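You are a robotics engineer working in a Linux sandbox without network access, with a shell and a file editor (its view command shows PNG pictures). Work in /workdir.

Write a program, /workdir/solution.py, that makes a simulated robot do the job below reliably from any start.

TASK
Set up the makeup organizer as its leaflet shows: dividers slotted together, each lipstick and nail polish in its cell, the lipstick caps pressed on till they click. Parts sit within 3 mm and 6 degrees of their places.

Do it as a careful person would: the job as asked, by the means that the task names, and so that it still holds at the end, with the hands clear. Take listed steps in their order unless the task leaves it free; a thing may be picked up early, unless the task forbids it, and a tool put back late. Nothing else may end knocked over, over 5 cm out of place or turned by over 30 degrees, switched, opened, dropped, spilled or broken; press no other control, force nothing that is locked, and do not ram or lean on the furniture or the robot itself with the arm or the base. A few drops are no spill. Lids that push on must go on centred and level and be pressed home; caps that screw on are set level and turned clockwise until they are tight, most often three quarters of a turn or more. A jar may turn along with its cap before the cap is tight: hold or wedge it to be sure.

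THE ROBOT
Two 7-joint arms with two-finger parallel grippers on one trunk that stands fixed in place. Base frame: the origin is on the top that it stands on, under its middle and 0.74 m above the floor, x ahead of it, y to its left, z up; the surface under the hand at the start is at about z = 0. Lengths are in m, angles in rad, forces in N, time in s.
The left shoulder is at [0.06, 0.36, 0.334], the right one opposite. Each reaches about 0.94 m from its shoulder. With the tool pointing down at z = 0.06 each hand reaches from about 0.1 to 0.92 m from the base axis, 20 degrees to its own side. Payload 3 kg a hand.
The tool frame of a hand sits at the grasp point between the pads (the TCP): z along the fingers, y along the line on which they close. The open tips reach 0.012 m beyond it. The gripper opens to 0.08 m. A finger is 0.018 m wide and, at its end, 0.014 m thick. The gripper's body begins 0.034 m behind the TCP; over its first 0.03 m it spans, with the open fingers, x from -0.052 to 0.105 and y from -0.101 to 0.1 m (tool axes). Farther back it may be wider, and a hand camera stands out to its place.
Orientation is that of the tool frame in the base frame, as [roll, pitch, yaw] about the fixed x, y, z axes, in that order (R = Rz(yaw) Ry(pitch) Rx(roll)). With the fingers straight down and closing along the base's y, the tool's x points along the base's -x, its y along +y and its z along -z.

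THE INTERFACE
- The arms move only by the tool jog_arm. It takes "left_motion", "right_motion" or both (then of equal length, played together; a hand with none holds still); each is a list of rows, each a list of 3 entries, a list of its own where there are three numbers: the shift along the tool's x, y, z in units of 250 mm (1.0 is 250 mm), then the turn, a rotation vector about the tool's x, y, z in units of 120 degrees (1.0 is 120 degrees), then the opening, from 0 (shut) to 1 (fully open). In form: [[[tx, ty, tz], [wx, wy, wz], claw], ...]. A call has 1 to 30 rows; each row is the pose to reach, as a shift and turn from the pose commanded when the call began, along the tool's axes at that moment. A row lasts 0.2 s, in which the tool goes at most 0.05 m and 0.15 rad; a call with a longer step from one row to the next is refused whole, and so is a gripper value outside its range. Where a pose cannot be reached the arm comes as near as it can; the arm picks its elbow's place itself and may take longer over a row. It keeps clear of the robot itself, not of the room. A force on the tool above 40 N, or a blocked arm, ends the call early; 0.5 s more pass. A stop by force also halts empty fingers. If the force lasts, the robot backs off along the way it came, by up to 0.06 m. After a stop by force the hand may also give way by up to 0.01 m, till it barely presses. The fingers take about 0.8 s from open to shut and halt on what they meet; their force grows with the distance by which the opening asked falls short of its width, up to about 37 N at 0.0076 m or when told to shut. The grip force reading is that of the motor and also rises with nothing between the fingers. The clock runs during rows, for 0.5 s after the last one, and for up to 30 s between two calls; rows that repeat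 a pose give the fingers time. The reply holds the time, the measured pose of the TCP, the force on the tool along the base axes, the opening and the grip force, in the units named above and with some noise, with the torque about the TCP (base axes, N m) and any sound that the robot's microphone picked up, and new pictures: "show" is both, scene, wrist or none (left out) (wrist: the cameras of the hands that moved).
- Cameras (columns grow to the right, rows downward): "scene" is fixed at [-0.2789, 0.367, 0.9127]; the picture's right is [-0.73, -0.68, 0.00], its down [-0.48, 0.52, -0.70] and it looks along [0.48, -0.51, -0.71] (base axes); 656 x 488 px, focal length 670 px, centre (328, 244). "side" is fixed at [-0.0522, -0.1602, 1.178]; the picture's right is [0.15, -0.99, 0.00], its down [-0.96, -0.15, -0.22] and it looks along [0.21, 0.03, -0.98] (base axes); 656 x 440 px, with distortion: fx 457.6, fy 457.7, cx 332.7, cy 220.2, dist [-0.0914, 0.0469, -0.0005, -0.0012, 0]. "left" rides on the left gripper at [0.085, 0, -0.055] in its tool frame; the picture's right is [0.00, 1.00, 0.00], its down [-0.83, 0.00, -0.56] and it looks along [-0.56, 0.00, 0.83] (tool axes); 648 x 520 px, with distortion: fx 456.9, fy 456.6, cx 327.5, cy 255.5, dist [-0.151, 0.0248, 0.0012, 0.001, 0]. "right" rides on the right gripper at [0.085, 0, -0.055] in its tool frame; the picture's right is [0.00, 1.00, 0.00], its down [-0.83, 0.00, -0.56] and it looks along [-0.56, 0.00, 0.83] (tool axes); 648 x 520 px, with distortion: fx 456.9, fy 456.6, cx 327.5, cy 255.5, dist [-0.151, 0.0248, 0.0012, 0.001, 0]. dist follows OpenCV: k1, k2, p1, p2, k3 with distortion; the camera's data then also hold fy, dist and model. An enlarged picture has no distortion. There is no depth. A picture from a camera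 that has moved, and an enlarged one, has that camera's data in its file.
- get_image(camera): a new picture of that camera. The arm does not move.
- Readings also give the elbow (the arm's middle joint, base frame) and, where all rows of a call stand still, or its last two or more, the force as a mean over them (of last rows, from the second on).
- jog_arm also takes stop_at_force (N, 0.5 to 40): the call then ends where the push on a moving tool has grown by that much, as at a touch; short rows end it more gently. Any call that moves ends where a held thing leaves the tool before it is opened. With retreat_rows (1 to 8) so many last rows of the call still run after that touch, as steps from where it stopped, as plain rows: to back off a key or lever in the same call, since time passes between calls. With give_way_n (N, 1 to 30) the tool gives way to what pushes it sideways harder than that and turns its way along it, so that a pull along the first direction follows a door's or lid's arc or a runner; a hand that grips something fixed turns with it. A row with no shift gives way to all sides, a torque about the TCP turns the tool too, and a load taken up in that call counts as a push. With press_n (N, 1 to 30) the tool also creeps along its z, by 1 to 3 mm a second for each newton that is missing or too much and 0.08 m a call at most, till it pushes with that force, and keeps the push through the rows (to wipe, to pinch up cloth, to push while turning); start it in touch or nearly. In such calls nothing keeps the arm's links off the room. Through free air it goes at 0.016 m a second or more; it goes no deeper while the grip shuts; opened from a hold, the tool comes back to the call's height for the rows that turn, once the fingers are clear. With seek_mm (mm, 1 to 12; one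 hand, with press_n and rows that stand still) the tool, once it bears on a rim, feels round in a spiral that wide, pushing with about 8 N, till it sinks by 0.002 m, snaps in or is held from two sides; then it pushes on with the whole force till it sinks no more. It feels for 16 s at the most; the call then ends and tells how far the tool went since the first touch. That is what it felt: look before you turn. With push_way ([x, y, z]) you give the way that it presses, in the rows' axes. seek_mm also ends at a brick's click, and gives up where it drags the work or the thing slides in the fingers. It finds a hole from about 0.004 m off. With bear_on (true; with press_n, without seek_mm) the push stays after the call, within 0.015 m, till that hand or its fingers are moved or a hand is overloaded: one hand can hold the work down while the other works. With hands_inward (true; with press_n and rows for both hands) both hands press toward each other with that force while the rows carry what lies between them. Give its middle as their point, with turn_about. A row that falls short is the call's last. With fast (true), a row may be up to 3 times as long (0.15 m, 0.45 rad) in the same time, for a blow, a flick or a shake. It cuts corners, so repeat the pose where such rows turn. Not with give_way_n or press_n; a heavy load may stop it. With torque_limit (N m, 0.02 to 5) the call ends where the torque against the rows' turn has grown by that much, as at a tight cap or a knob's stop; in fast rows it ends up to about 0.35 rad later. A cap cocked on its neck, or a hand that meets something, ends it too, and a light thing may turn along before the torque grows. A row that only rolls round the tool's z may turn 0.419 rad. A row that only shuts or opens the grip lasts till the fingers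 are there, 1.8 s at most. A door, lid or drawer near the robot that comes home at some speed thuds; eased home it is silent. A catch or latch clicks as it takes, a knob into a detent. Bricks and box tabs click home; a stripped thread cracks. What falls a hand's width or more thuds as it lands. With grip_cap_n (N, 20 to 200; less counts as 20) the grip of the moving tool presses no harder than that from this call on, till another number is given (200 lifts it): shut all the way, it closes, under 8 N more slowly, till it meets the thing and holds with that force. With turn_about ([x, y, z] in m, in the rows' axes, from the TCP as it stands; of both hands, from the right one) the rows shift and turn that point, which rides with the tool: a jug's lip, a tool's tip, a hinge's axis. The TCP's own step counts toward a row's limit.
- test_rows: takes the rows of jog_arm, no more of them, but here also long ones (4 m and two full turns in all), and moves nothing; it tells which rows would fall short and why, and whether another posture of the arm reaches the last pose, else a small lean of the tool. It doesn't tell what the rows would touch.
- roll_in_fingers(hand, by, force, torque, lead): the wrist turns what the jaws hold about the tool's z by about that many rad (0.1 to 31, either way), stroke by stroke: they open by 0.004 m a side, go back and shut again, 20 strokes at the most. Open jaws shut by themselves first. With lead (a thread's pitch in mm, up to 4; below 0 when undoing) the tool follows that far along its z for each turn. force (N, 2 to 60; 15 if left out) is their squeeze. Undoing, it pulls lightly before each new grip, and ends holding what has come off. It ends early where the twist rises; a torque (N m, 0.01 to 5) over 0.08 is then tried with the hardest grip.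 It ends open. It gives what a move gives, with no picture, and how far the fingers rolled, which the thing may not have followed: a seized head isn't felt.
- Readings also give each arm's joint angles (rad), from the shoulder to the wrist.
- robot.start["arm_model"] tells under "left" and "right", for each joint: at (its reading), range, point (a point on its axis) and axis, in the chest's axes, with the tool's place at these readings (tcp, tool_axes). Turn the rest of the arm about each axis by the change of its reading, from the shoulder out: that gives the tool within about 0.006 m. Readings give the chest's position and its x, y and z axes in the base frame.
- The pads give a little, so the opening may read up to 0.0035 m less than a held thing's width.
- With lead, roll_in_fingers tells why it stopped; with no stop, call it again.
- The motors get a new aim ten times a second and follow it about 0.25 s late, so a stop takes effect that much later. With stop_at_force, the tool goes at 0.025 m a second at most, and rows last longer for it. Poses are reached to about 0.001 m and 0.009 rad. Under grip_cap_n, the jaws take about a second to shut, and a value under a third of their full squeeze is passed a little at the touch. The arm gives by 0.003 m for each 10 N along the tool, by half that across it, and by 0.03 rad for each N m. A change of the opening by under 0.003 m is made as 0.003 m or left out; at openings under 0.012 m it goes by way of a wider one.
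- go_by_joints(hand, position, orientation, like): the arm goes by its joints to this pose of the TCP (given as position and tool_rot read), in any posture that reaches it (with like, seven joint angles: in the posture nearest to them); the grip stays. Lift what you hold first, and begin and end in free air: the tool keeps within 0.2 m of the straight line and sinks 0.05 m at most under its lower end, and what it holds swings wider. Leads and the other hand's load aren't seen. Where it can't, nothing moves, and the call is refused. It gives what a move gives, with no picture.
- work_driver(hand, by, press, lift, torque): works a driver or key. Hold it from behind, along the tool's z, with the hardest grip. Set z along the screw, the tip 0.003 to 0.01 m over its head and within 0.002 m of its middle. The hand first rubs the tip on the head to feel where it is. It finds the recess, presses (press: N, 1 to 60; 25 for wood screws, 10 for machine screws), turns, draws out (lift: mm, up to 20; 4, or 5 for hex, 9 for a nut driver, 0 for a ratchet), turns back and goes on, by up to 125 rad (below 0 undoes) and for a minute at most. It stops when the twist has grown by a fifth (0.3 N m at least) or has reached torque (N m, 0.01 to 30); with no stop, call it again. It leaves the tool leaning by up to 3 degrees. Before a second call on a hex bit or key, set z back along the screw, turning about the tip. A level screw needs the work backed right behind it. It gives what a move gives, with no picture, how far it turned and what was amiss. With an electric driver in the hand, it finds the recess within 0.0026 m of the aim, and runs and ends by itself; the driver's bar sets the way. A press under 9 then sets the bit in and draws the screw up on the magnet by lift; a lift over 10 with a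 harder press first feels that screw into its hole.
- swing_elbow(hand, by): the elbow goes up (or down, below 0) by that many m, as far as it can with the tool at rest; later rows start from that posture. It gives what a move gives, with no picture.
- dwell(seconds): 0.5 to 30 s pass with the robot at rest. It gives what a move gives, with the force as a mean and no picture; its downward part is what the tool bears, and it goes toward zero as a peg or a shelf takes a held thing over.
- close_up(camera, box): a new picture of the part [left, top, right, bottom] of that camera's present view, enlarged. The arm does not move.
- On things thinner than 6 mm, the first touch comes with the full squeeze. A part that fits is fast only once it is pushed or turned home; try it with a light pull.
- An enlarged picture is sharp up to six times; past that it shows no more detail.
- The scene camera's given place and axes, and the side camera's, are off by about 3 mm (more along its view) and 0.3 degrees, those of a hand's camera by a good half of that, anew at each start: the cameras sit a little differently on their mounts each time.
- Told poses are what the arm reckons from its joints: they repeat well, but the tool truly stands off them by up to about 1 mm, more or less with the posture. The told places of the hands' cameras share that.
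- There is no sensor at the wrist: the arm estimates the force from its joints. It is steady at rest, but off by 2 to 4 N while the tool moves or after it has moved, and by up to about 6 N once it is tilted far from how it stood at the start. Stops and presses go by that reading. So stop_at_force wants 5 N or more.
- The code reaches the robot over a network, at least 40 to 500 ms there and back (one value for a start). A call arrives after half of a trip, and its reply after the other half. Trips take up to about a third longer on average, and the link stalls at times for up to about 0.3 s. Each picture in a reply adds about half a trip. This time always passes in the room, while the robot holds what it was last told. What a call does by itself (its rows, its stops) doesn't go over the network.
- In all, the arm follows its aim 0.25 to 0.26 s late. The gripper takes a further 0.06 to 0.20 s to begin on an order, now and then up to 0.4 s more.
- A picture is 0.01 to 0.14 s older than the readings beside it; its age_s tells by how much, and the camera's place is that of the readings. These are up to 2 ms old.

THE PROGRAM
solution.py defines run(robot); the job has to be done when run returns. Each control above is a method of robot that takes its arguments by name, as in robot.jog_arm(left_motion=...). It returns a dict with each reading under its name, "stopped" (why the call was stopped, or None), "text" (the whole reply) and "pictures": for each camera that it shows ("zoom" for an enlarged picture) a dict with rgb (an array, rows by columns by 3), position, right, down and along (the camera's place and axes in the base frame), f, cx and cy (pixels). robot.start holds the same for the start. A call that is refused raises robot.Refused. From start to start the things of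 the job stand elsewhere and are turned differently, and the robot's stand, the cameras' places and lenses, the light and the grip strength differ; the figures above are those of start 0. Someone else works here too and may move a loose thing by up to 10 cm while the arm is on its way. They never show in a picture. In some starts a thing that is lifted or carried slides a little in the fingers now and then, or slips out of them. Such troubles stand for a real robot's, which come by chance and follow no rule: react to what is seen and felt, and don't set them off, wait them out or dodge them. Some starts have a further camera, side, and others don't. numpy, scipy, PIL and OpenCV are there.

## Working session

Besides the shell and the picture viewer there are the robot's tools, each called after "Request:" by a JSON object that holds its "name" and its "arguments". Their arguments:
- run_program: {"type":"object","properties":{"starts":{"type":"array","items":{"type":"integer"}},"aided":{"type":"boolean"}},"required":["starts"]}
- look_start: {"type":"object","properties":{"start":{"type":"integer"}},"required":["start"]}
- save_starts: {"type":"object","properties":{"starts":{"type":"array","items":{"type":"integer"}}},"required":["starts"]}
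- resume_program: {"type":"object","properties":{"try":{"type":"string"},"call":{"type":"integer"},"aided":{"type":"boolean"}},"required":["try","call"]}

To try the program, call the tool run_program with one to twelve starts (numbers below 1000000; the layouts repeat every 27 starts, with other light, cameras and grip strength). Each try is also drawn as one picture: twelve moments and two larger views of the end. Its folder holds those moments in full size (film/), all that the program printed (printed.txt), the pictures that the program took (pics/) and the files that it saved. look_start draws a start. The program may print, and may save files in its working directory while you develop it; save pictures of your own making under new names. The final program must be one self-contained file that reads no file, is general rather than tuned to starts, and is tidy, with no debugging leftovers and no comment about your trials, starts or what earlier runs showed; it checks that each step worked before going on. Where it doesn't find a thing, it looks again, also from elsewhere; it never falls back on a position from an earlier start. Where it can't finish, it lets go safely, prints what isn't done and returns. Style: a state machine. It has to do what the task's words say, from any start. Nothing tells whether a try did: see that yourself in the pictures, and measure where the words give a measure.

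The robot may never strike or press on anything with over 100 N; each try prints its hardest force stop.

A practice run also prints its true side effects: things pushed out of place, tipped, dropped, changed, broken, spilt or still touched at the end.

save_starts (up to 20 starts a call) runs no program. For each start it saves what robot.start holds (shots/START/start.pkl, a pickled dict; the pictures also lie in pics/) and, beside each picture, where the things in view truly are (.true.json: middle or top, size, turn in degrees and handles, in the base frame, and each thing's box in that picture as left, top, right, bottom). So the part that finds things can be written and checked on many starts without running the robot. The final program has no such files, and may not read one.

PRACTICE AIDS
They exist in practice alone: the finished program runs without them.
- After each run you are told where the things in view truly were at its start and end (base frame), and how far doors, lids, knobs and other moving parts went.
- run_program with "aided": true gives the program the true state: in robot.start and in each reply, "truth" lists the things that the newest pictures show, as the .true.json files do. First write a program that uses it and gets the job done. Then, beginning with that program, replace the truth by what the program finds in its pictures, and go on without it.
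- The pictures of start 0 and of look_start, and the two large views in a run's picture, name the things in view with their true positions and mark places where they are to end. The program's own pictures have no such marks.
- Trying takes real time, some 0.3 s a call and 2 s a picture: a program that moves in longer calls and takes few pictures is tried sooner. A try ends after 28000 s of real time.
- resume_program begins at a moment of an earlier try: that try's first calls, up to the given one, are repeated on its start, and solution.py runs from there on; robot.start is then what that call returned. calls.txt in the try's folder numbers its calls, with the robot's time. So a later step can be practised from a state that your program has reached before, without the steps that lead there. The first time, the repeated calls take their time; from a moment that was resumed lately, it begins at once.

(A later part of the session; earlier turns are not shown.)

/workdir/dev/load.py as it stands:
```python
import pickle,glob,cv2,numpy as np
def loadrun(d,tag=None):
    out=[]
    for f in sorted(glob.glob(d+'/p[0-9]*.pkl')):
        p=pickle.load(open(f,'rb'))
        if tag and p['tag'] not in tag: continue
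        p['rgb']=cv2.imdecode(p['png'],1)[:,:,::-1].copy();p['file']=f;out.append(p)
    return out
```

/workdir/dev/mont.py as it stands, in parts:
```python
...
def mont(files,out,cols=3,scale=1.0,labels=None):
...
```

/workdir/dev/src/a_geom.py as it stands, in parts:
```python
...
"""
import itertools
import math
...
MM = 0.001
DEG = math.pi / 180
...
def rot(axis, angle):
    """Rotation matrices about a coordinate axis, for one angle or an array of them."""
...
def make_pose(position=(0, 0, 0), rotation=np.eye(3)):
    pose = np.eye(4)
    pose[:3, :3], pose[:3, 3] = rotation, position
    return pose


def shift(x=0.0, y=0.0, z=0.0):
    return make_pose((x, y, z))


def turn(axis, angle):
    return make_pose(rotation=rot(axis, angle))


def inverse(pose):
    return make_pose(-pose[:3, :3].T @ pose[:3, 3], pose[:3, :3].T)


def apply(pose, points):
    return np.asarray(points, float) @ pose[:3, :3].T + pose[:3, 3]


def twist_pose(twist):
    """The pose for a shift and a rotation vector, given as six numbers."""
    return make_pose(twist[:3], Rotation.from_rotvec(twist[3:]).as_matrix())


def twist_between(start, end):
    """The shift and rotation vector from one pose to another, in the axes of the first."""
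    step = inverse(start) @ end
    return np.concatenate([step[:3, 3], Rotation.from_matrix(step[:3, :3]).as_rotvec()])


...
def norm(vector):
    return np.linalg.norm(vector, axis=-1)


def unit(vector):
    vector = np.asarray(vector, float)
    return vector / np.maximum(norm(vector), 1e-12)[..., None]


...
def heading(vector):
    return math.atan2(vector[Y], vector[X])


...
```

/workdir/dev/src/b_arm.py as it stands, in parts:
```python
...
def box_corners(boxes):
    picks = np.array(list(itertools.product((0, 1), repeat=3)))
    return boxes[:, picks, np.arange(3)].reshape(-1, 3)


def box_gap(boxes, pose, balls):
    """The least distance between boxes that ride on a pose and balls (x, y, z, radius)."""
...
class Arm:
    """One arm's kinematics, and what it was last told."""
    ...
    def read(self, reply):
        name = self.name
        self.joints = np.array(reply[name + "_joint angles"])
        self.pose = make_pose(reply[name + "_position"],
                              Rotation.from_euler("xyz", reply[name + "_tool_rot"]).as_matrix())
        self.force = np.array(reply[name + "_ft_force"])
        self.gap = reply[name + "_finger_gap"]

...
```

View /workdir/start0/pics/000_scene.png

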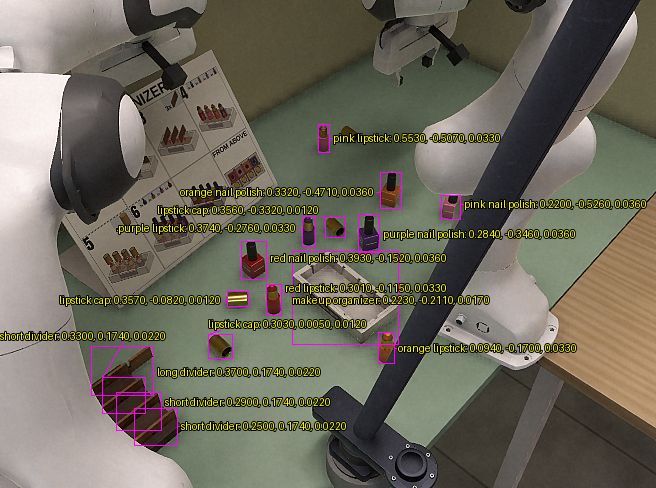

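```bash
cd /workdir/dev; cat > t6.py <<'E'
from load import *; from mont import mont
ps=loadrun('../runs/006_start1',['survey'])
mont([p['rgb'][:,:,::-1] for p in ps],'../tmp/m.png',3,0.9)
p=ps[0]; print({k:v for k,v in p.items() if k not in('png','rgb','truth')})
import pickle
T=pickle.load(open('allt.pkl','rb')); print(type(T))
for t in (T[1] if not isinstance(T,dict) else T[1]): print(t)
E
python3 t6.py
```

```text
{'position': array([0.3497, 0.1802, 0.4606]), 'right': array([0.4982, 0.8671, 0.002 ]), 'down': array([ 0.8671, -0.4982,  0.0015]), 'along': array([ 2.3e-03,  9.0e-04, -1.0e+00]), 'f': 456.9, 'cx': 327.5, 'cy': 255.5, 'fy': 456.6, 'dist': array([-0.151 ,  0.0248,  0.0012,  0.001 ,  0.    ]), 'model': 'radial', 'age_s': 0.038, 'camera': 'left', 'tag': 'survey', 'state': {'left_position': [0.3834, 0.1605, 0.3673], 'left_tool_rot': [3.14, -0.593, 2.621], 'left_ft_force': [1.6, -0.8, 0.3], 'left_wrist_torque': [0.02, 0.14, 0.0], 'left_finger_gap': 0.08, 'left_grasp_force': 0.1, 'left_joint angles': [0.637, -0.143, -0.087, 2.107, 0.005, 1.772, 0.033], 'left_elbow': [0.0931, 0.344, 0.6588], 'right_position': [0.3756, -0.6838, 0.3495], 'right_tool_rot': [3.141, 0.0, 2.644], 'right_ft_force': [0.6, -0.4, 1.7], 'right_wrist_torque': [-0.09, 0.07, -0.16], 'right_finger_gap': 0.08, 'right_grasp_force': 0.0, 'right_joint angles': [-0.801, -0.3, 0.003, 2.349, 0.0, 1.091, -0.302], 'right_elbow': [0.0498, -0.349, 0.66]}, 'n': 5, 'file': '../runs/006_start1/p0005.pkl'}
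<class 'dict'>
{'name': 'makeup organizer', 'centre': [0.232, -0.134, 0.017], 'size': [0.176, 0.088, 0.033], 'yaw': -9.0, 'tilt': 0, 'foot_top_z': [0.0, 0.033]}
{'name': 'long divider', 'centre': [0.4, 0.158, 0.022], 'size': [0.163, 0.004, 0.028], 'yaw': -127.0, 'tilt': 0, 'foot_top_z': [0.008, 0.036], 'box': [604, -18, 633, -4]}
{'name': 'short divider', 'centre': [0.368, 0.182, 0.022], 'size': [0.075, 0.004, 0.028], 'yaw': -127.0, 'tilt': 0, 'foot_top_z': [0.008, 0.036]}
{'name': 'short divider', 'centre': [0.336, 0.206, 0.022], 'size': [0.075, 0.004, 0.028], 'yaw': -127.0, 'tilt': 0, 'foot_top_z': [0.008, 0.036]}
{'name': 'short divider', 'centre': [0.303, 0.23, 0.022], 'size': [0.075, 0.004, 0.028], 'yaw': -127.0, 'tilt': 0, 'foot_top_z': [0.008, 0.036]}
{'name': 'red lipstick', 'centre': [0.552, -0.437, 0.033], 'size': [0.024, 0.024, 0.065], 'yaw': -24.0, 'tilt': 0, 'foot_top_z': [0.0, 0.065]}
{'name': 'red nail polish', 'centre': [0.388, -0.28, 0.036], 'size': [0.032, 0.032, 0.072], 'yaw': -120.0, 'tilt': 0, 'foot_top_z': [0.0, 0.072]}
{'name': 'pink lipstick', 'centre': [0.177, 0.076, 0.033], 'size': [0.024, 0.024, 0.065], 'yaw': -46.0, 'tilt': 0, 'foot_top_z': [0.0, 0.065]}
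{'name': 'pink nail polish', 'centre': [0.257, -0.015, 0.036], 'size': [0.032, 0.032, 0.072], 'yaw': -42.0, 'tilt': 0, 'foot_top_z': [0.0, 0.072]}
{'name': 'orange lipstick', 'centre': [0.303, -0.236, 0.033], 'size': [0.024, 0.024, 0.065], 'yaw': -138.0, 'tilt': 0, 'foot_top_z': [0.0, 0.065]}
{'name': 'orange nail polish', 'centre': [0.438, -0.074, 0.036], 'size': [0.032, 0.032, 0.072], 'yaw': -99.0, 'tilt': 0, 'foot_top_z': [0.0, 0.072], 'box': [213, -34, 264, -14]}
{'name': 'purple lipstick', 'centre': [0.404, -0.015, 0.033], 'size': [0.024, 0.024, 0.065], 'yaw': -27.0, 'tilt': 0, 'foot_top_z': [0.0, 0.065]}
{'name': 'purple nail polish', 'centre': [0.42, -0.444, 0.036], 'size': [0.032, 0.032, 0.072], 'yaw': 166.0, 'tilt': 0, 'foot_top_z': [0.0, 0.072]}
{'name': 'lipstick cap', 'centre': [0.21, -0.33, 0.012], 'size': [0.024, 0.024, 0.034], 'yaw': 80.0, 'tilt': 90, 'foot_top_z': [0.0, 0.024]}
{'name': 'lipstick cap', 'centre': [0.302, -0.418, 0.012], 'size': [0.024, 0.024, 0.034], 'yaw': 13.0, 'tilt': 90, 'foot_top_z': [0.0, 0.024]}
{'name': 'lipstick cap', 'centre': [0.072, -0.117, 0.012], 'size': [0.024, 0.024, 0.034], 'yaw': 18.0, 'tilt': 90, 'foot_top_z': [0.0, 0.024]}
```

View /workdir/tmp/m.png

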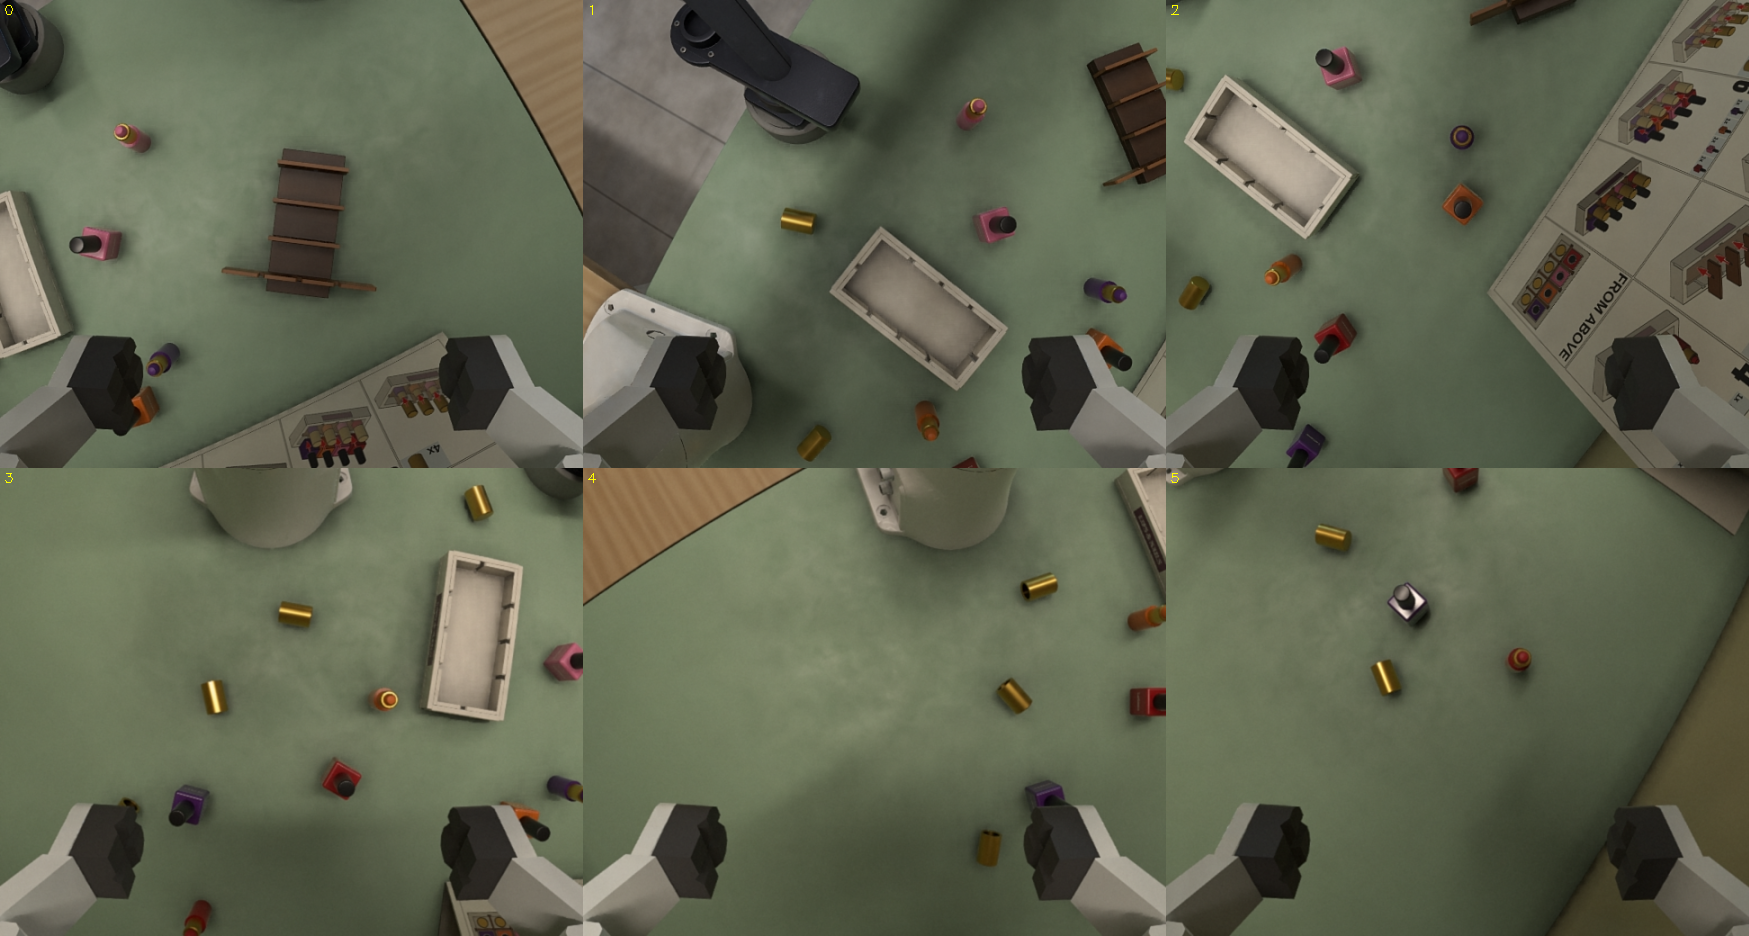

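```bash
cd /workdir/dev; cat > t6.py <<'E'
from load import *; from mont import mont
ps=loadrun('../runs/006_start8',['thing'])
print(len(ps))
def crop(p):
    im=p['rgb'][:,:,::-1]
    if 'dist' in p: im=cv2.resize(im[130:350,190:464],(648,520),interpolation=cv2.INTER_CUBIC)
    return im
mont([crop(p) for p in ps],'../tmp/m.png',4,0.7)
E
python3 t6.py
```

```text
15
```

View /workdir/tmp/m.png

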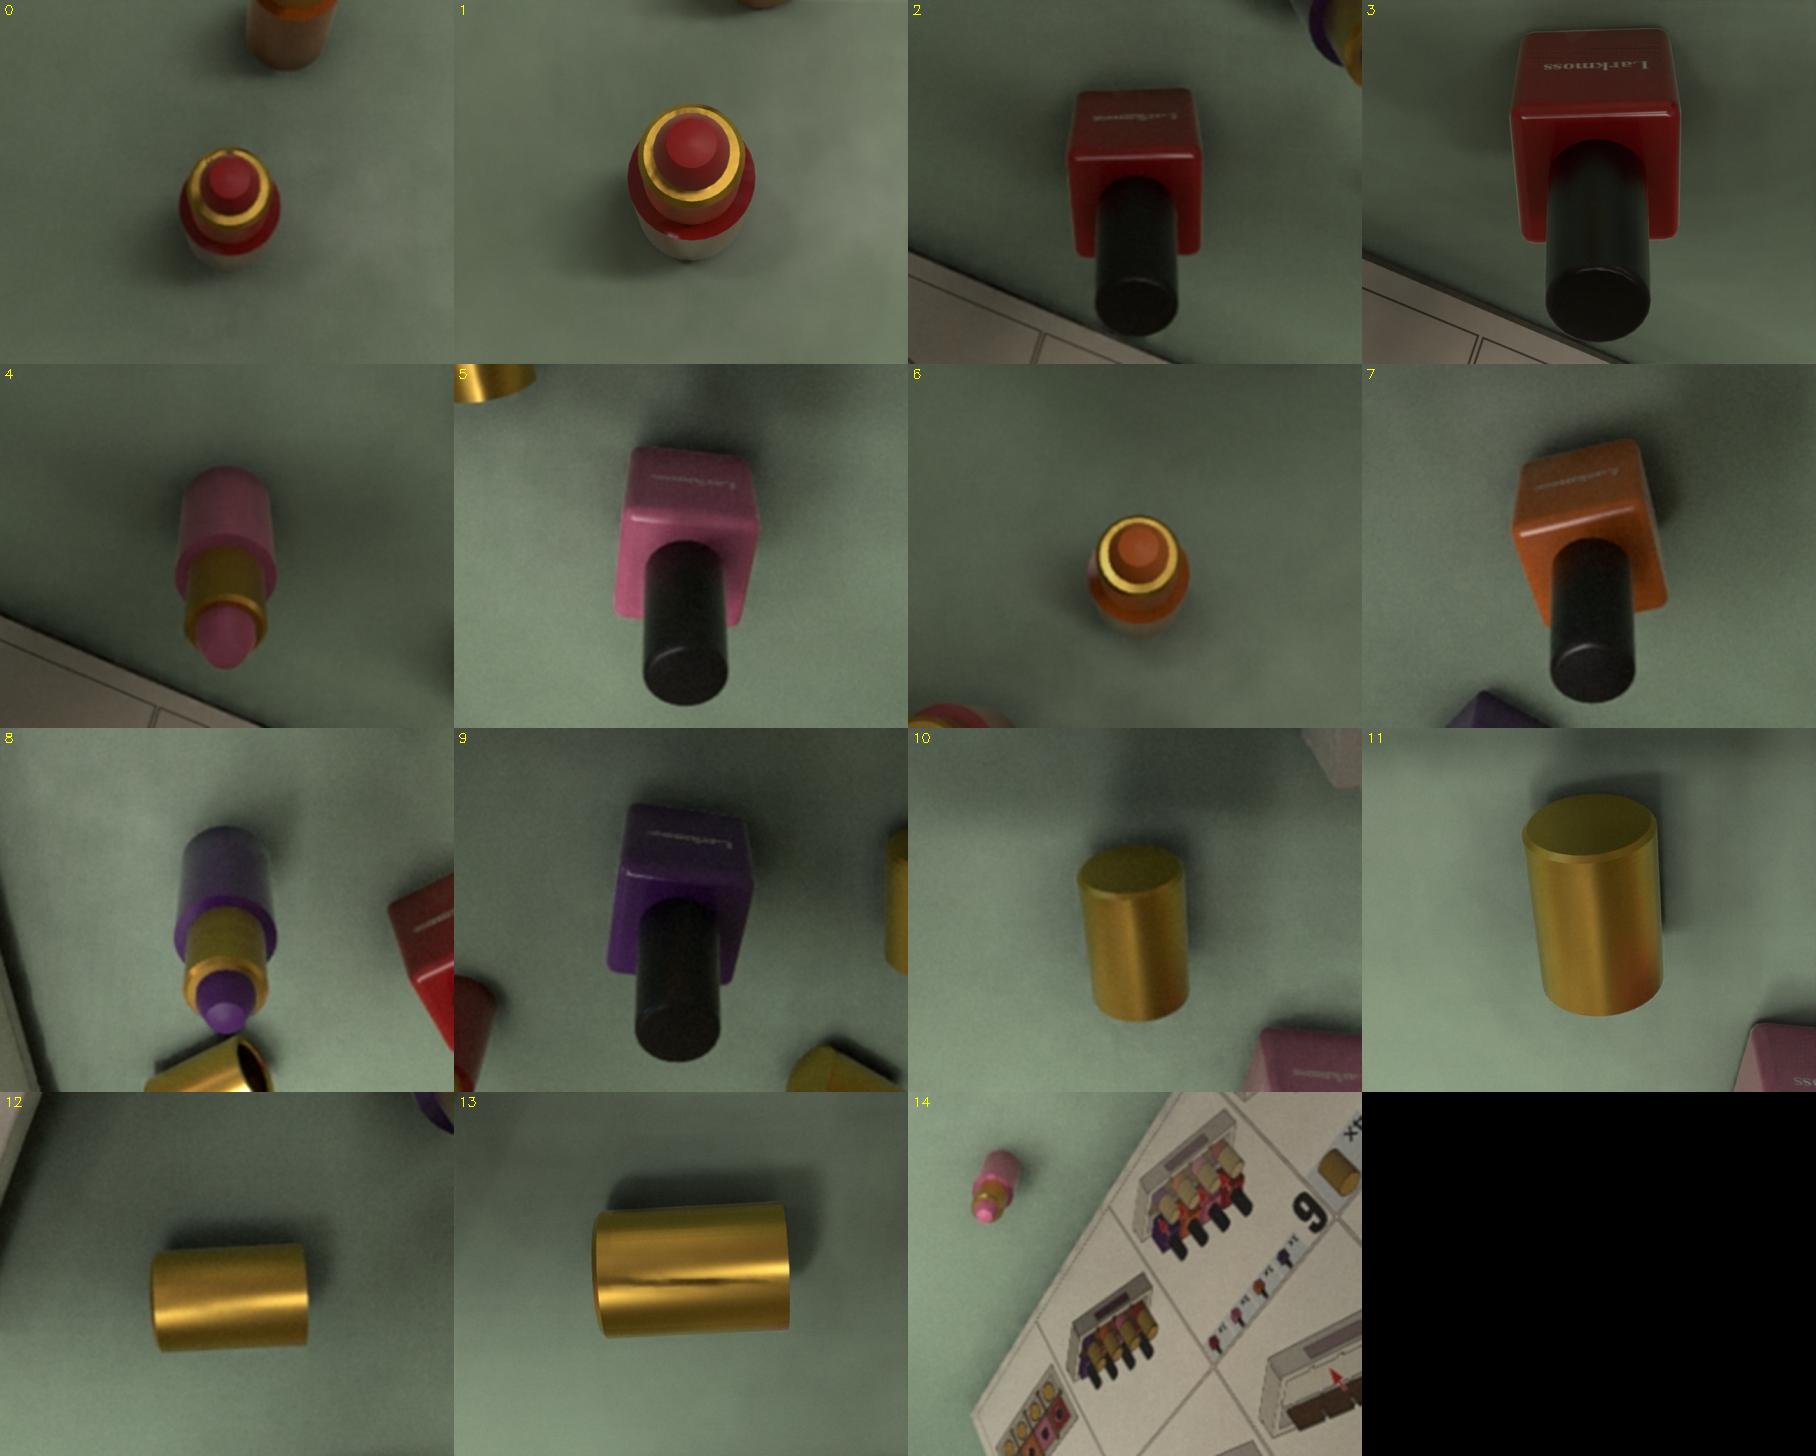

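```bash
cd /workdir/dev; cat > t6.py <<'E'
from load import *; from mont import mont
ps=loadrun('../runs/006_start8',['tray','rack','fingers'])
print([(p['tag'],p['camera']) for p in ps])
z=[p for p in ps if 'dist' not in p][0]; print({k:v for k,v in z.items() if k in('position','right','down','along','f','cx','cy','fy')})
z=ps[ps.index(z)-1] if 0 else ps[[i for i,p in enumerate(ps) if 'dist' not in p][0]-1]; print({k:v for k,v in z.items() if k in('position','right','down','along','f','cx','cy','fy')})
sel=[p for p in ps if p['tag']=='tray'][:4]+[p for p in ps if p['tag']=='rack']
mont([p['rgb'][:,:,::-1] for p in sel],'../tmp/m.png',3,1.0)
E
python3 t6.py; ls ../runs/003_start0/*.pkl | head -40
```

```text
[('tray', 'right'), ('tray', 'right'), ('tray', 'right'), ('tray', 'right'), ('tray', 'right'), ('fingers', 'right'), ('fingers', 'right'), ('fingers', 'right'), ('tray', 'left'), ('tray', 'left'), ('tray', 'left'), ('tray', 'left'), ('tray', 'left'), ('fingers', 'left'), ('fingers', 'left'), ('fingers', 'left'), ('rack', 'left'), ('rack', 'left')]
{'position': array([0.2836, 0.0273, 0.2507]), 'right': array([-0.073 ,  0.9973,  0.0018]), 'down': array([0.9973, 0.0729, 0.0028]), 'along': array([ 0.0027,  0.0019, -1.    ]), 'f': 835.7, 'cx': 698.3, 'cy': -43.8}
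{'position': array([0.2836, 0.0274, 0.2506]), 'right': array([-0.0727,  0.9974,  0.0016]), 'down': array([0.9974, 0.0727, 0.0026]), 'along': array([ 0.0025,  0.0017, -1.    ]), 'f': 456.9, 'cx': 327.5, 'cy': 255.5, 'fy': 456.6}
../runs/003_start0/fingers.pkl
../runs/003_start0/leaflet.pkl
../runs/003_start0/rack_side.pkl
../runs/003_start0/rack_side_z.pkl
../runs/003_start0/rack_top.pkl
../runs/003_start0/scene.pkl
../runs/003_start0/side.pkl
../runs/003_start0/things.pkl
../runs/003_start0/things_z.pkl
../runs/003_start0/tray_side.pkl
../runs/003_start0/tray_side_z1.pkl
../runs/003_start0/tray_side_z2.pkl
../runs/003_start0/tray_top.pkl
../runs/003_start0/tray_top_z1.pkl
../runs/003_start0/tray_top_z2.pkl
```

View /workdir/tmp/m.png

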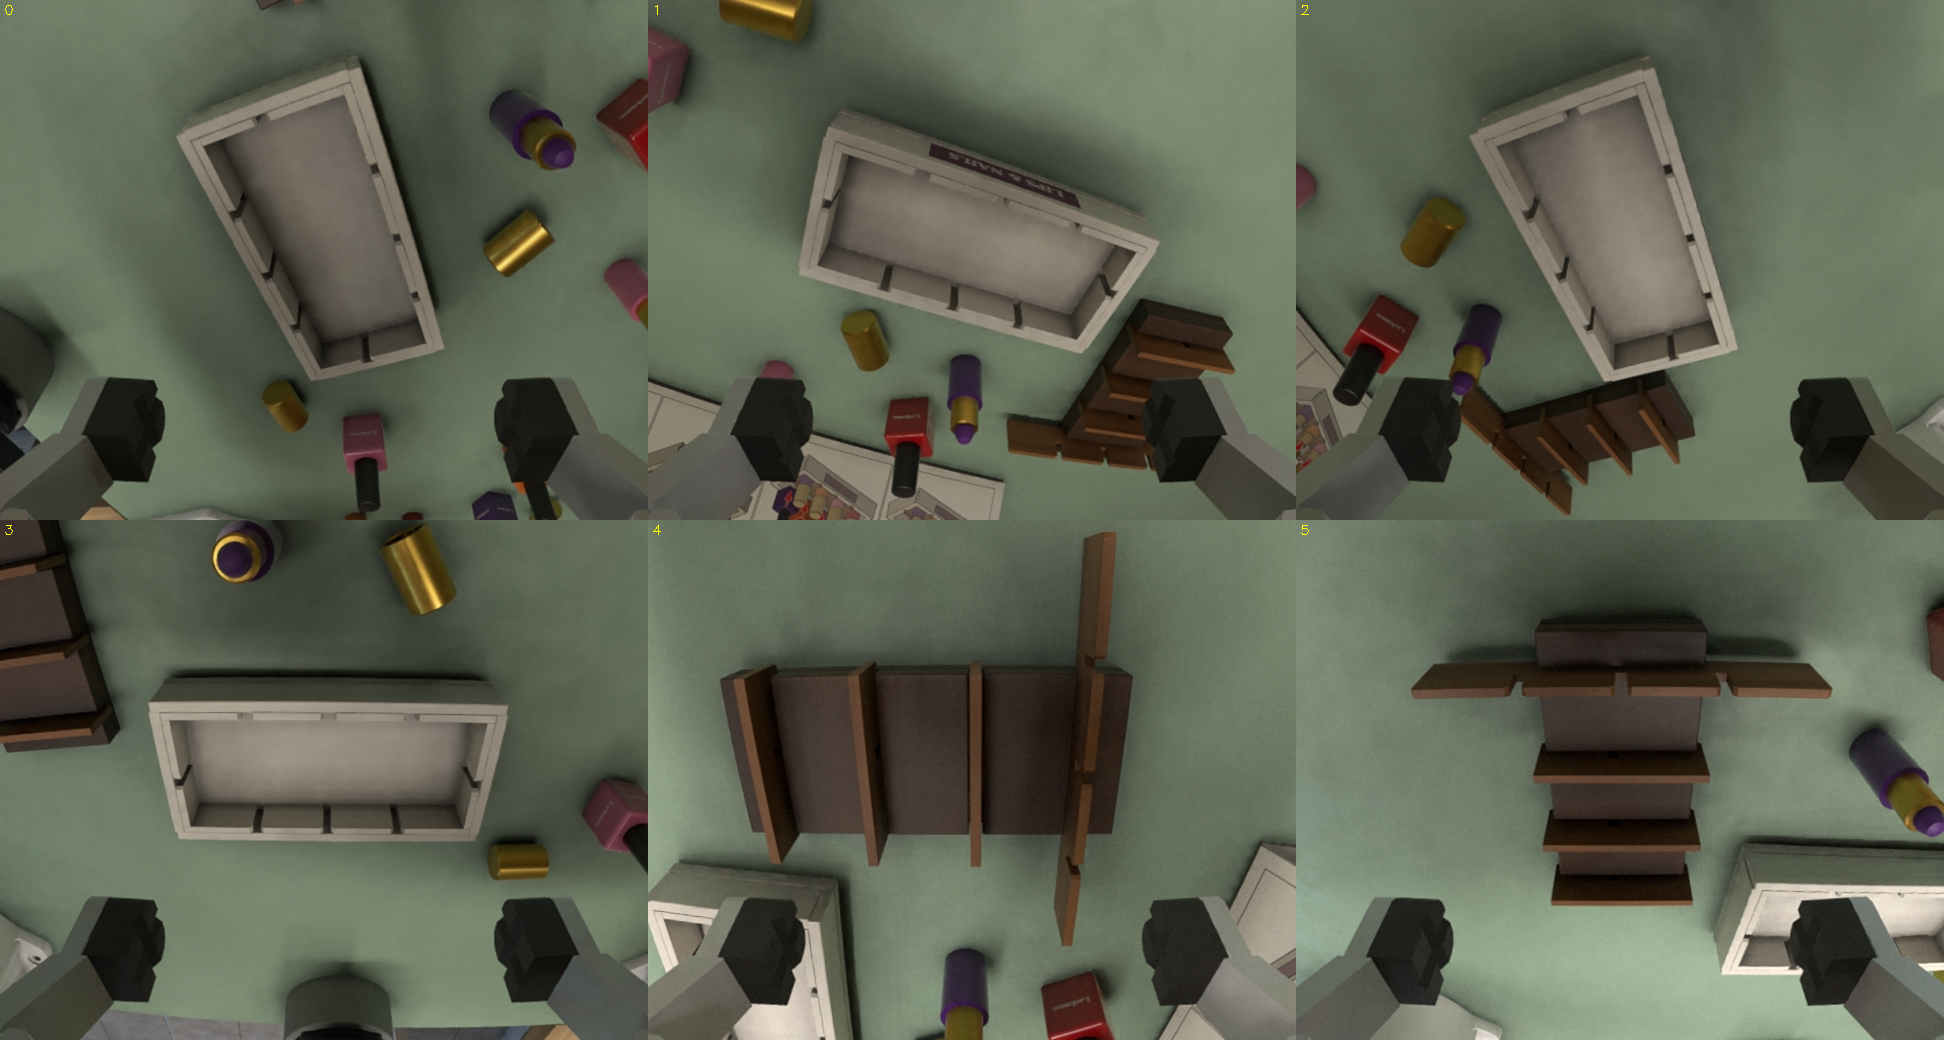

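```bash
cd /workdir/dev; cat > src/d_things.py <<'E'


# ---------------------------------------------------------------- the things and their shapes

MAT, RED, PINK, ORANGE, PURPLE, GOLD, BLACK, WOOD, DARK_WOOD, WHITE, OTHER = range(11)
COLOURS = {RED: "red", PINK: "pink", ORANGE: "orange", PURPLE: "purple"}
LIPSTICK, POLISH, CAP = "lipstick", "nail polish", "lipstick cap"
LONG, SHORT, TRAY, RACK, LEAFLET = "long divider", "short divider", "tray", "rack", "leaflet"


def block(x, y, z, material, sharp=True):
    """A box between these bounds in mm. Only the edges of sharp solids are used for measuring."""
    bounds = np.sort([x, y, z]) * MM
    return (*bounds.mean(1), *np.diff(bounds)[:, 0] / 2, False, material, sharp)


def barrel(radius, z, material, sharp=True):
    return block((-radius, radius), (-radius, radius), z, material)[:6] + (True, material, sharp)


def spans(end, slots, width):
    """The stretches between -end and end that slots of this width leave."""
    bounds = [-end] + [slot + side * width / 2 for slot in slots for side in (-1, 1)] + [end]
    return list(zip(bounds[::2], bounds[1::2]))


class Shape:
    """Boxes and upright cylinders in a thing's own frame, whose origin is in the middle of its foot."""

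    def __init__(self, solids):
        table = np.array(solids, float)
        self.centres, self.halves = table[:, :3], table[:, 3:6]
        self.round, self.materials, self.sharp = table[:, 6] > 0, table[:, 7].astype(int), table[:, 8] > 0
        self.bounds = np.array([(self.centres - self.halves).min(0), (self.centres + self.halves).max(0)])
        self.middle = self.bounds.mean(0)
        self.radius = norm(self.bounds[1] - self.middle)
        self.skin = self.sample_skin(max(5 * MM, self.radius / 15))

    def sample_skin(self, spacing):
        found = []
        for centre, half, is_round in zip(self.centres, self.halves, self.round):
            steps = [np.linspace(-1, 1, math.ceil(2 * h / spacing) + 1) for h in half]
            grid = np.stack(np.meshgrid(*steps), -1).reshape(-1, 3)
            grid = grid[abs(grid).max(1) == 1]
            if is_round:
                grid[:, :2] = unit(grid[:, :2]) * abs(grid[:, :2]).max(1, keepdims=True)
            found.append(centre + grid * half)
        found = np.concatenate(found)
        return found[np.unique(np.round(found / (spacing / 2)), axis=0, return_index=True)[1]]

    def cast(self, eye, rays):
        """How far each ray goes till it meets the shape, the solid that it meets, and the axis of that face."""
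        start = eye - self.centres
        rays = np.where(abs(rays) < 1e-9, 1e-9, rays)[:, None]
        middle, reach = -start / rays, self.halves / abs(rays)
        if self.round.any():
            flat, sideways = start[self.round, :2], rays[..., :2]
            square = (sideways ** 2).sum(-1)
            closest = -(flat * sideways).sum(-1) / square
            chord = closest ** 2 - ((flat ** 2).sum(-1) - self.halves[self.round, 0] ** 2) / square
            middle[:, self.round, :2] = closest[..., None]
            reach[:, self.round, :2] = np.sqrt(np.maximum(chord, 0))[..., None]
        near = middle - reach
        enter = near.max(-1)
        enter[(enter >= (middle + reach).min(-1)) | (enter < 0)] = np.inf
        each, solid = np.arange(len(rays)), enter.argmin(1)
        return enter[each, solid], solid, near[each, solid].argmax(-1)

    def edges(self, eye, spacing):
        """Points on the edges and outlines that an eye might see, with the edges' directions."""
        points, directions = [], []

        def add_line(middle, axis, half):
            count = max(1, round(2 * half / spacing))
            along = np.eye(3)[axis]
            points.append(middle + np.outer((np.arange(count) + 0.5) / count * 2 - 1, along) * half)
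            directions.append(np.tile(along, (count, 1)))

        for centre, half, is_round in zip(self.centres[self.sharp], self.halves[self.sharp], self.round[self.sharp]):
            if is_round:
                angles = np.linspace(0, 2 * math.pi, max(8, round(2 * math.pi * half[X] / spacing)), endpoint=False)
                frames = rot(Z, angles)
                for side in (-1, 1):
                    points.append(centre + frames[..., X] * half[X] + (0, 0, side * half[Z]))
                    directions.append(frames[..., Y])
                    offset = (eye - centre)[:2]
                    if norm(offset) > 1.2 * half[X]:
                        angle = heading(offset) + side * math.acos(half[X] / norm(offset))
                        add_line(centre + rot(Z, angle)[:, X] * half[X], Z, half[Z])
            else:
                for axis, first, second in itertools.product(range(3), (-1, 1), (-1, 1)):
                    add_line(centre + np.roll((0, first, second), axis) * half, axis, half[axis])
        return np.concatenate(points), np.concatenate(directions)


def tray_solids():
    """The label is on the front wall, at -y."""
    solids = [block((-86.3, 86.3), (-42.3, 42.3), (0, 4), WHITE, False),
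              block((-45, 45), (-42.5, -42), (8, 24), OTHER, False)]
    for side in (-1, 1):
        solids += [block((-87.8, 87.8), (side * 38.3, side * 43.8), (30, 33), WHITE),
                   block((side * 82.3, side * 87.8), (-38.3, 38.3), (30, 33), WHITE),
                   block((-86.3, 86.3), (side * 38.3, side * 42.3), (0, 30), WHITE, False),
                   block((side * 82.3, side * 86.3), (-38.3, 38.3), (0, 30), WHITE, False)]
        solids += [block(x, (side * 34.1, side * 38.3), (4, 33), WHITE) for x in spans(82.3, (-40, 0, 40), 4.6)]
        solids += [block((side * 78.2, side * 82.3), y, (4, 33), WHITE) for y in spans(34.1, (-4,), 4.6)]
    return solids


@functools.lru_cache(maxsize=None)
def shape_of(kind, colour):
    if kind == LIPSTICK:
        return Shape([barrel(12, (0, 36), colour), barrel(9, (36, 54), GOLD), barrel(5.5, (54, 64), colour, False)])
    if kind == POLISH:
        return Shape([block((-16, 16), (-16, 16), (0, 42), colour), barrel(8, (42, 72), BLACK)])
    if kind == CAP:
        return Shape([barrel(12, (0, 34), GOLD), barrel(9.5, (-0.05, 1), BLACK, False)])
    if kind == LONG:
        return Shape([block((-81.5, 81.5), (-2, 2), (0, 14), WOOD)]
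                     + [block(x, (-2, 2), (14, 28), WOOD) for x in spans(81.5, (-40, 0, 40), 4.8)])
    if kind == SHORT:
        return Shape([block((-37.5, 37.5), (-2, 2), (14, 28), WOOD)]
                     + [block(x, (-2, 2), (0, 14), WOOD) for x in spans(37.5, (-4,), 4.8)])
    if kind == TRAY:
        return Shape(tray_solids())
    return Shape([block((-35, 35), (-75, 75), (0, 8), DARK_WOOD)]
                 + [block((-35, 35), y, (8, 16), DARK_WOOD) for y in spans(75, (-60, -20, 20, 60), 4.8)])


class Thing:
    """A thing of the job, and where it is believed to be."""

    def __init__(self, kind, colour=None, pose=None):
        self.kind, self.colour, self.pose = kind, colour, pose
        self.shape = shape_of(kind, colour)
        self.name = (COLOURS[colour] + " " if colour else "") + kind
        self.in_hand = None

    @property
    def middle(self):
        return apply(self.pose, self.shape.middle)

    def balls(self, pose=None):
        skin = apply(self.pose if pose is None else pose, self.shape.skin)
        return np.column_stack([skin, np.full(len(skin), 0.5 * MM)])

    def gap_to(self, pose, balls):
        shape = self.shape
        return box_gap(np.stack([shape.centres - shape.halves, shape.centres + shape.halves], 1), pose, balls)

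    def cast(self, eye, rays):
        """For unit rays in the base frame: the distance to the thing, its material there and the face's axis."""
        depth, material, face = np.full(len(rays), np.inf), np.zeros(len(rays), int), np.zeros(len(rays), int)
        offset = self.middle - eye
        near = offset @ offset - (rays @ offset) ** 2 < self.shape.radius ** 2
        if near.any():
            depth[near], solid, face[near] = self.shape.cast(apply(inverse(self.pose), eye),
                                                             rays[near] @ self.pose[:3, :3])
            material[near] = self.shape.materials[solid]
        return depth, material, face


def cast_all(things, eye, rays):
    """What each ray meets first: the distance, the material and a number for the face."""
    depth = np.where(rays[:, Z] < -1e-6, -(eye[Z] + 2 * MM) / np.minimum(rays[:, Z], -1e-6), 10.0)
    material, face = np.full(len(rays), MAT), np.full(len(rays), -1)
    for index, thing in enumerate(things):
        its_depth, its_material, its_face = thing.cast(eye, rays)
        nearer = its_depth < depth
        depth[nearer], material[nearer] = its_depth[nearer], its_material[nearer]
        face[nearer] = 3 * index + its_face[nearer]
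    return depth, material, face
E
cat > src/e_see.py <<'E'


# ---------------------------------------------------------------- pictures

def sample(image, pixels):
    """The values of an image at pixels, interpolated."""
    flat = np.clip(pixels.reshape(-1, 2), -10, 2000).astype(np.float32)
    padded = np.zeros((math.ceil(len(flat) / 1024) * 1024 or 1024, 2), np.float32)
    padded[:len(flat)] = flat
    values = cv2.remap(image, padded.reshape(-1, 1024, 2), None, cv2.INTER_LINEAR, borderMode=cv2.BORDER_CONSTANT)
    return values.reshape(len(padded), -1)[:len(flat)].reshape(pixels.shape[:-1] + image.shape[2:])


class View:
    """A picture from a hand's camera."""

    def __init__(self, data, arm):
        self.arm, self.tool = arm, arm.pose
        axes = Rotation.from_matrix(np.column_stack([data["right"], data["down"], data["along"]])).as_matrix()
        self.told = make_pose(data["position"], axes)
        self.focal = np.array([data["f"], data.get("fy") or data["f"]])
        self.centre = np.array([data["cx"], data["cy"]])
        self.distortion = np.zeros(5) if data.get("dist") is None else np.array(data["dist"], float)
        self.rgb = np.ascontiguousarray(data["rgb"]).astype(np.float32)
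        self.size = np.array(self.rgb.shape[1::-1])
        smooth = cv2.GaussianBlur(self.rgb, (0, 0), 0.7) + 8
        light = smooth.mean(2, keepdims=True)
        self.tones = np.sqrt(np.concatenate([light, 9 * smooth * 80 / light], 2))
        self.usable = np.zeros(self.rgb.shape[:2], np.float32)
        self.usable[3:-3, 3:-3] = 1
        self.hide_fingers(arm.gap)

    @property
    def pose(self):
        return self.told @ self.arm.mount_error

    @property
    def eye(self):
        return self.pose[:3, 3]

    def project(self, points):
        pose = self.pose
        local = (points - pose[:3, 3]) @ pose[:3, :3]
        flat = local[..., :2] / np.maximum(local[..., 2:], 1e-3)
        x, y = flat[..., 0], flat[..., 1]
        k1, k2, p1, p2, k3 = self.distortion
        square = x * x + y * y
        held = np.minimum(square, 1.5)
        scale = 1 + held * (k1 + held * (k2 + held * k3))
        bent = np.stack([x * scale + 2 * p1 * x * y + p2 * (square + 2 * x * x),
                         y * scale + p1 * (square + 2 * y * y) + 2 * p2 * x * y], -1)
        return np.where((square < 4)[..., None], bent, 10 * flat) * self.focal + self.centre

    def rays(self, pixels):
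        flat = ((np.asarray(pixels, float) - self.centre) / self.focal).reshape(-1, 1, 2)
        if self.distortion.any() and len(flat):
            flat = cv2.undistortPointsIter(flat, np.eye(3), self.distortion, None, None, (1, 8, 0))
        return unit(np.column_stack([flat[:, 0], np.ones(len(flat))])) @ self.pose[:3, :3].T

    def at_height(self, pixels, height):
        rays = self.rays(pixels)
        return self.eye + rays * ((height - self.eye[Z]) / np.minimum(rays[:, Z], -1e-3))[:, None]

    def pixel_size(self, point):
        return norm(point - self.eye) / self.focal[0]

    def hide(self, points):
        outline = cv2.convexHull(np.clip(self.project(points), -5000, 5000).astype(np.int32))
        cv2.fillConvexPoly(self.usable, outline, 0)

    def hide_fingers(self, gap):
        for side in (-1, 1):
            inner = side * (gap / 2 - 0.003)
            for box in ([(-0.012, inner, -0.013), (0.012, side * (gap / 2 + 0.019), 0.014)],
                        [(-0.013, side * (gap / 2 + 0.001), -0.04), (0.013, side * (gap / 2 + 0.029), -0.006)]):
                self.hide(apply(self.tool, box_corners(np.array([box]))))


class Outline:
    """The edges of a thing that a view shows, each with how the picture changes across it."""

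    STEP = 0.5

    def __init__(self, thing, view, others, reach):
        self.view = view
        eye = view.eye
        pixel = view.pixel_size(thing.middle)
        points, directions = thing.shape.edges(apply(inverse(thing.pose), eye), max(4 * pixel, thing.shape.radius / 50))
        placed = apply(thing.pose, points)
        pixels = view.project(placed)
        along = view.project(apply(thing.pose, points + 1e-4 * directions)) - pixels
        keep = (sample(view.usable, pixels) > 0.99) & (norm(along) > 0.25e-4 / pixel)
        points, placed, pixels, normals = points[keep], placed[keep], pixels[keep], unit(along[keep])[:, ::-1] * (1, -1)
        things = [thing] + others
        visible = cast_all(things, eye, unit(placed - eye))[0] > norm(placed - eye) - 0.4 * MM
        (depth, material, face), (depth_after, material_after, face_after) = (
            cast_all(things, eye, view.rays(pixels + side * 0.2 * normals)) for side in (-1, 1))
        keep = visible & ((material != material_after) | (face != face_after) | (abs(depth - depth_after) > 2 * MM))
        self.points, self.pixels, self.normals = points[keep], pixels[keep], normals[keep]
        self.sides = material[keep], material_after[keep]
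        self.offsets = np.arange(-round(reach) - 2, round(reach) + 2.1, self.STEP)
        self.strength = self.edge_strength()

    def edge_strength(self):
        along = self.normals[:, ::-1] * (1, -1)
        steps = np.concatenate([self.offsets[:1] - self.STEP, self.offsets, self.offsets[-1:] + self.STEP])
        line = self.pixels[:, None] + steps[:, None] * self.normals[:, None]
        tones = sum(sample(self.view.tones, line + k * along[:, None]) for k in (-1.5, 0, 1.5)) / 3
        change = norm(tones[:, 2:] - tones[:, :-2]) * (sample(self.view.usable, line[:, 1:-1]) > 0.99)
        strength = change ** 2 / (change.max(1, keepdims=True) ** 2 + 0.35 ** 2)
        return strength

    def travel(self, pose):
        """How far each point lies along its normal with the thing at another pose, in pixels."""
        return ((self.view.project(apply(pose, self.points)) - self.pixels) * self.normals).sum(1)

    def pull(self, travel, width):
        """For each point, the way to the edge near it and how much that edge counts."""
        away = self.offsets - travel[:, None]
        weights = self.strength ** 1.5 * np.exp(-0.5 * (away / width) ** 2)
        total = weights.sum(1) + 1e-9
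        return (weights * away).sum(1) / total, total / (total + 0.3)

    def support(self, travel):
        """For each point, from 0 to 1, whether the picture has an edge right there."""
        return (self.strength * (abs(self.offsets - travel[:, None]) <= 0.75)).max(1)


def fit_edges(thing, views, others, spread, axes=np.eye(3), reach=2.5 * MM):
    """Move a thing till its edges lie on those in the views, and tell the share of them that do.

    The spread says how far it may be off along and about the axes. The thing also keeps how well each of
    these six numbers was pinned down.
    """
    frame = make_pose(thing.middle, axes)
    start = inverse(frame) @ thing.pose
    spread = np.array(spread, float)
    twist = np.zeros(6)
    pixel = min(view.pixel_size(thing.middle) for view in views)
    for search in (max(reach / pixel, 3), 3):
        outlines = [Outline(thing, view, others, search * pixel / view.pixel_size(thing.middle)) for view in views]
        outlines = [outline for outline in outlines if len(outline.points) > 5]
        if not outlines:
            return 0.0
        slopes = [np.column_stack([outline.travel(frame @ twist_pose(twist + step) @ start) for step in 1e-5 * np.eye(6)])
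                  / 1e-5 for outline in outlines]
        change = np.zeros(6)
        for width in np.repeat(np.geomspace(search / 2, 1.0, 6), 3):
            information, push = np.diag(spread ** -2), -(twist + change) / spread ** 2
            for outline, slope in zip(outlines, slopes):
                way, weight = outline.pull(slope @ change, width)
                weighted = slope.T * weight / 4
                information += weighted @ slope
                push += weighted @ way
            change += np.linalg.solve(information, push) * min(2.0, 1 + 1 / width ** 2)
        twist += change
        thing.pose = frame @ twist_pose(twist) @ start
    thing.information = information
    return np.concatenate([outline.support(slope @ change) for outline, slope in zip(outlines, slopes)]).mean()
E
sed -i 's/^import itertools/import functools\nimport itertools/' src/a_geom.py
cat > lib.py <<'E'
import glob,os,pickle,time
_src=''.join(open(f).read() for f in sorted(glob.glob(os.path.dirname(os.path.abspath(__file__))+'/src/*.py')))
open('/workdir/tmp/_all.py','w').write(_src)
exec(compile(_src,'/workdir/tmp/_all.py','exec'))
from load import loadrun; from mont import mont
np.set_printoptions(precision=3, suppress=True, linewidth=200)
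ALLT=pickle.load(open('/workdir/dev/allt.pkl','rb'))
START=pickle.load(open('/workdir/shots/0/start.pkl','rb'))
def mkarms(): return {n:Arm(n,START) for n in('left','right')}
def mkview(p,arms):
    for a in arms.values(): a.read(p['state'])
    return View(p,arms[p['camera']])
def truth_things(T):
    out=[]
    inv={v:k for k,v in COLOURS.items()}
    for t in T:
        n=t['name'];c=np.array(t['centre']);col=inv.get(n.split()[0])
        kind={'makeup organizer':TRAY}.get(n,n if not col else n.split(' ',1)[1])
        try: th=Thing(kind,col)
        except Exception: continue
        if kind not in (TRAY,LONG,SHORT,CAP,LIPSTICK,POLISH): continue
        R=turn(Z,t['yaw']*DEG)
        if kind==CAP and t['tilt']>45: R=R@turn(Y,t['tilt']*DEG)
        th.pose=shift(*c)@R@shift(*-th.shape.middle); out.append(th)
    return out
def overlay(view,things,sel=None,box=None,k=3,margin=12):
    im=view.rgb[:,:,::-1].astype(np.uint8)
    os_=[Outline(t,view,[o for o in things if o is not t],2) for t in (sel or things)]
    if box is None:
        px=np.concatenate([o.pixels for o in os_]+[np.zeros((0,2))])
        if not len(px): return im
        lo=np.maximum(px.min(0)-margin,0).astype(int);hi=np.minimum(px.max(0)+margin,view.size).astype(int)
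    else: lo,hi=np.array(box[:2]),np.array(box[2:])
    if k>20: k=k/(hi-lo).max()
    im=im[lo[1]:hi[1],lo[0]:hi[0]]; im=np.clip(im*(200/max(np.percentile(im,98),60)),0,255).astype(np.uint8)
    im=cv2.resize(im,None,fx=k,fy=k,interpolation=cv2.INTER_CUBIC)
    for o in os_:
        s=o.support(np.zeros(len(o.points)))
        for p,v in zip(o.pixels,s):
            q=((p-lo+0.5)*k-0.5)*16
            cv2.circle(im,(int(q[0]),int(q[1])),16,(255,255,0) if v>0.5 else (0,0,255),-1,cv2.LINE_AA,4)
    return im
E
cat > t7.py <<'E'
from lib import *
arms=mkarms(); ps=loadrun('../runs/006_start8',['tray']); things=truth_things(ALLT[8]); tray=things[0]; p0=tray.pose.copy(); ims=[]
for p in ps:
    v=mkview(p,arms); best=[]
    for flip in (0,1):
        tray.pose=p0@turn(Z,flip*math.pi); t=time.time()
        s=fit_edges(tray,[v],things[1:],[8*MM,8*MM,2*MM,.3*DEG,.3*DEG,3*DEG],reach=7*MM)
        best.append((s,tray.pose,flip,time.time()-t))
    s,tray.pose,flip,t=max(best,key=lambda b:b[0]); print(p['camera'],[round(b[0],3) for b in best],twist_between(p0@turn(Z,flip*math.pi),tray.pose)*[1e3,1e3,1e3,57.3,57.3,57.3],t)
    ims.append(overlay(v,things,[tray],k=900))
mont([ims[i] for i in(0,1,3,4)],'../tmp/m.png',2,1)
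E
python3 t7.py
```

```text
right [np.float32(0.701), np.float32(0.662)] [ 3.246  1.087 -0.223 -0.096  0.062 -0.542] 0.06548142433166504
right [np.float32(0.538), np.float32(0.494)] [ 1.385  1.529 -0.522  0.154 -0.128 -0.489] 0.06573939323425293
right [np.float32(0.708), np.float32(0.668)] [ 0.929  0.808 -0.968  0.195  0.072 -0.452] 0.06498312950134277
right [np.float32(0.615), np.float32(0.576)] [ 2.369 -0.522 -1.067  0.07   0.013 -0.465] 0.0645592212677002
right [np.float32(0.655), np.float32(0.583)] [ 1.962  1.993 -1.41   0.862  0.049 -0.384] 0.06321144104003906
left [np.float32(0.758), np.float32(0.709)] [-1.156  0.408  1.49  -0.176  0.148 -0.5  ] 0.06307530403137207
left [np.float32(0.584), np.float32(0.543)] [ 1.701 -1.529  1.256  0.022 -0.065 -0.322] 0.06498122215270996
left [np.float32(0.734), np.float32(0.693)] [ 2.639  1.952  1.395 -0.015 -0.387 -0.294] 0.06461596488952637
left [np.float32(0.628), np.float32(0.591)] [ 0.08   2.237  0.998  0.3    0.035 -0.397] 0.06421899795532227
left [np.float32(0.662), np.float32(0.579)] [ 1.706  0.273  1.843  0.95   0.121 -0.327] 0.0510096549987793
```

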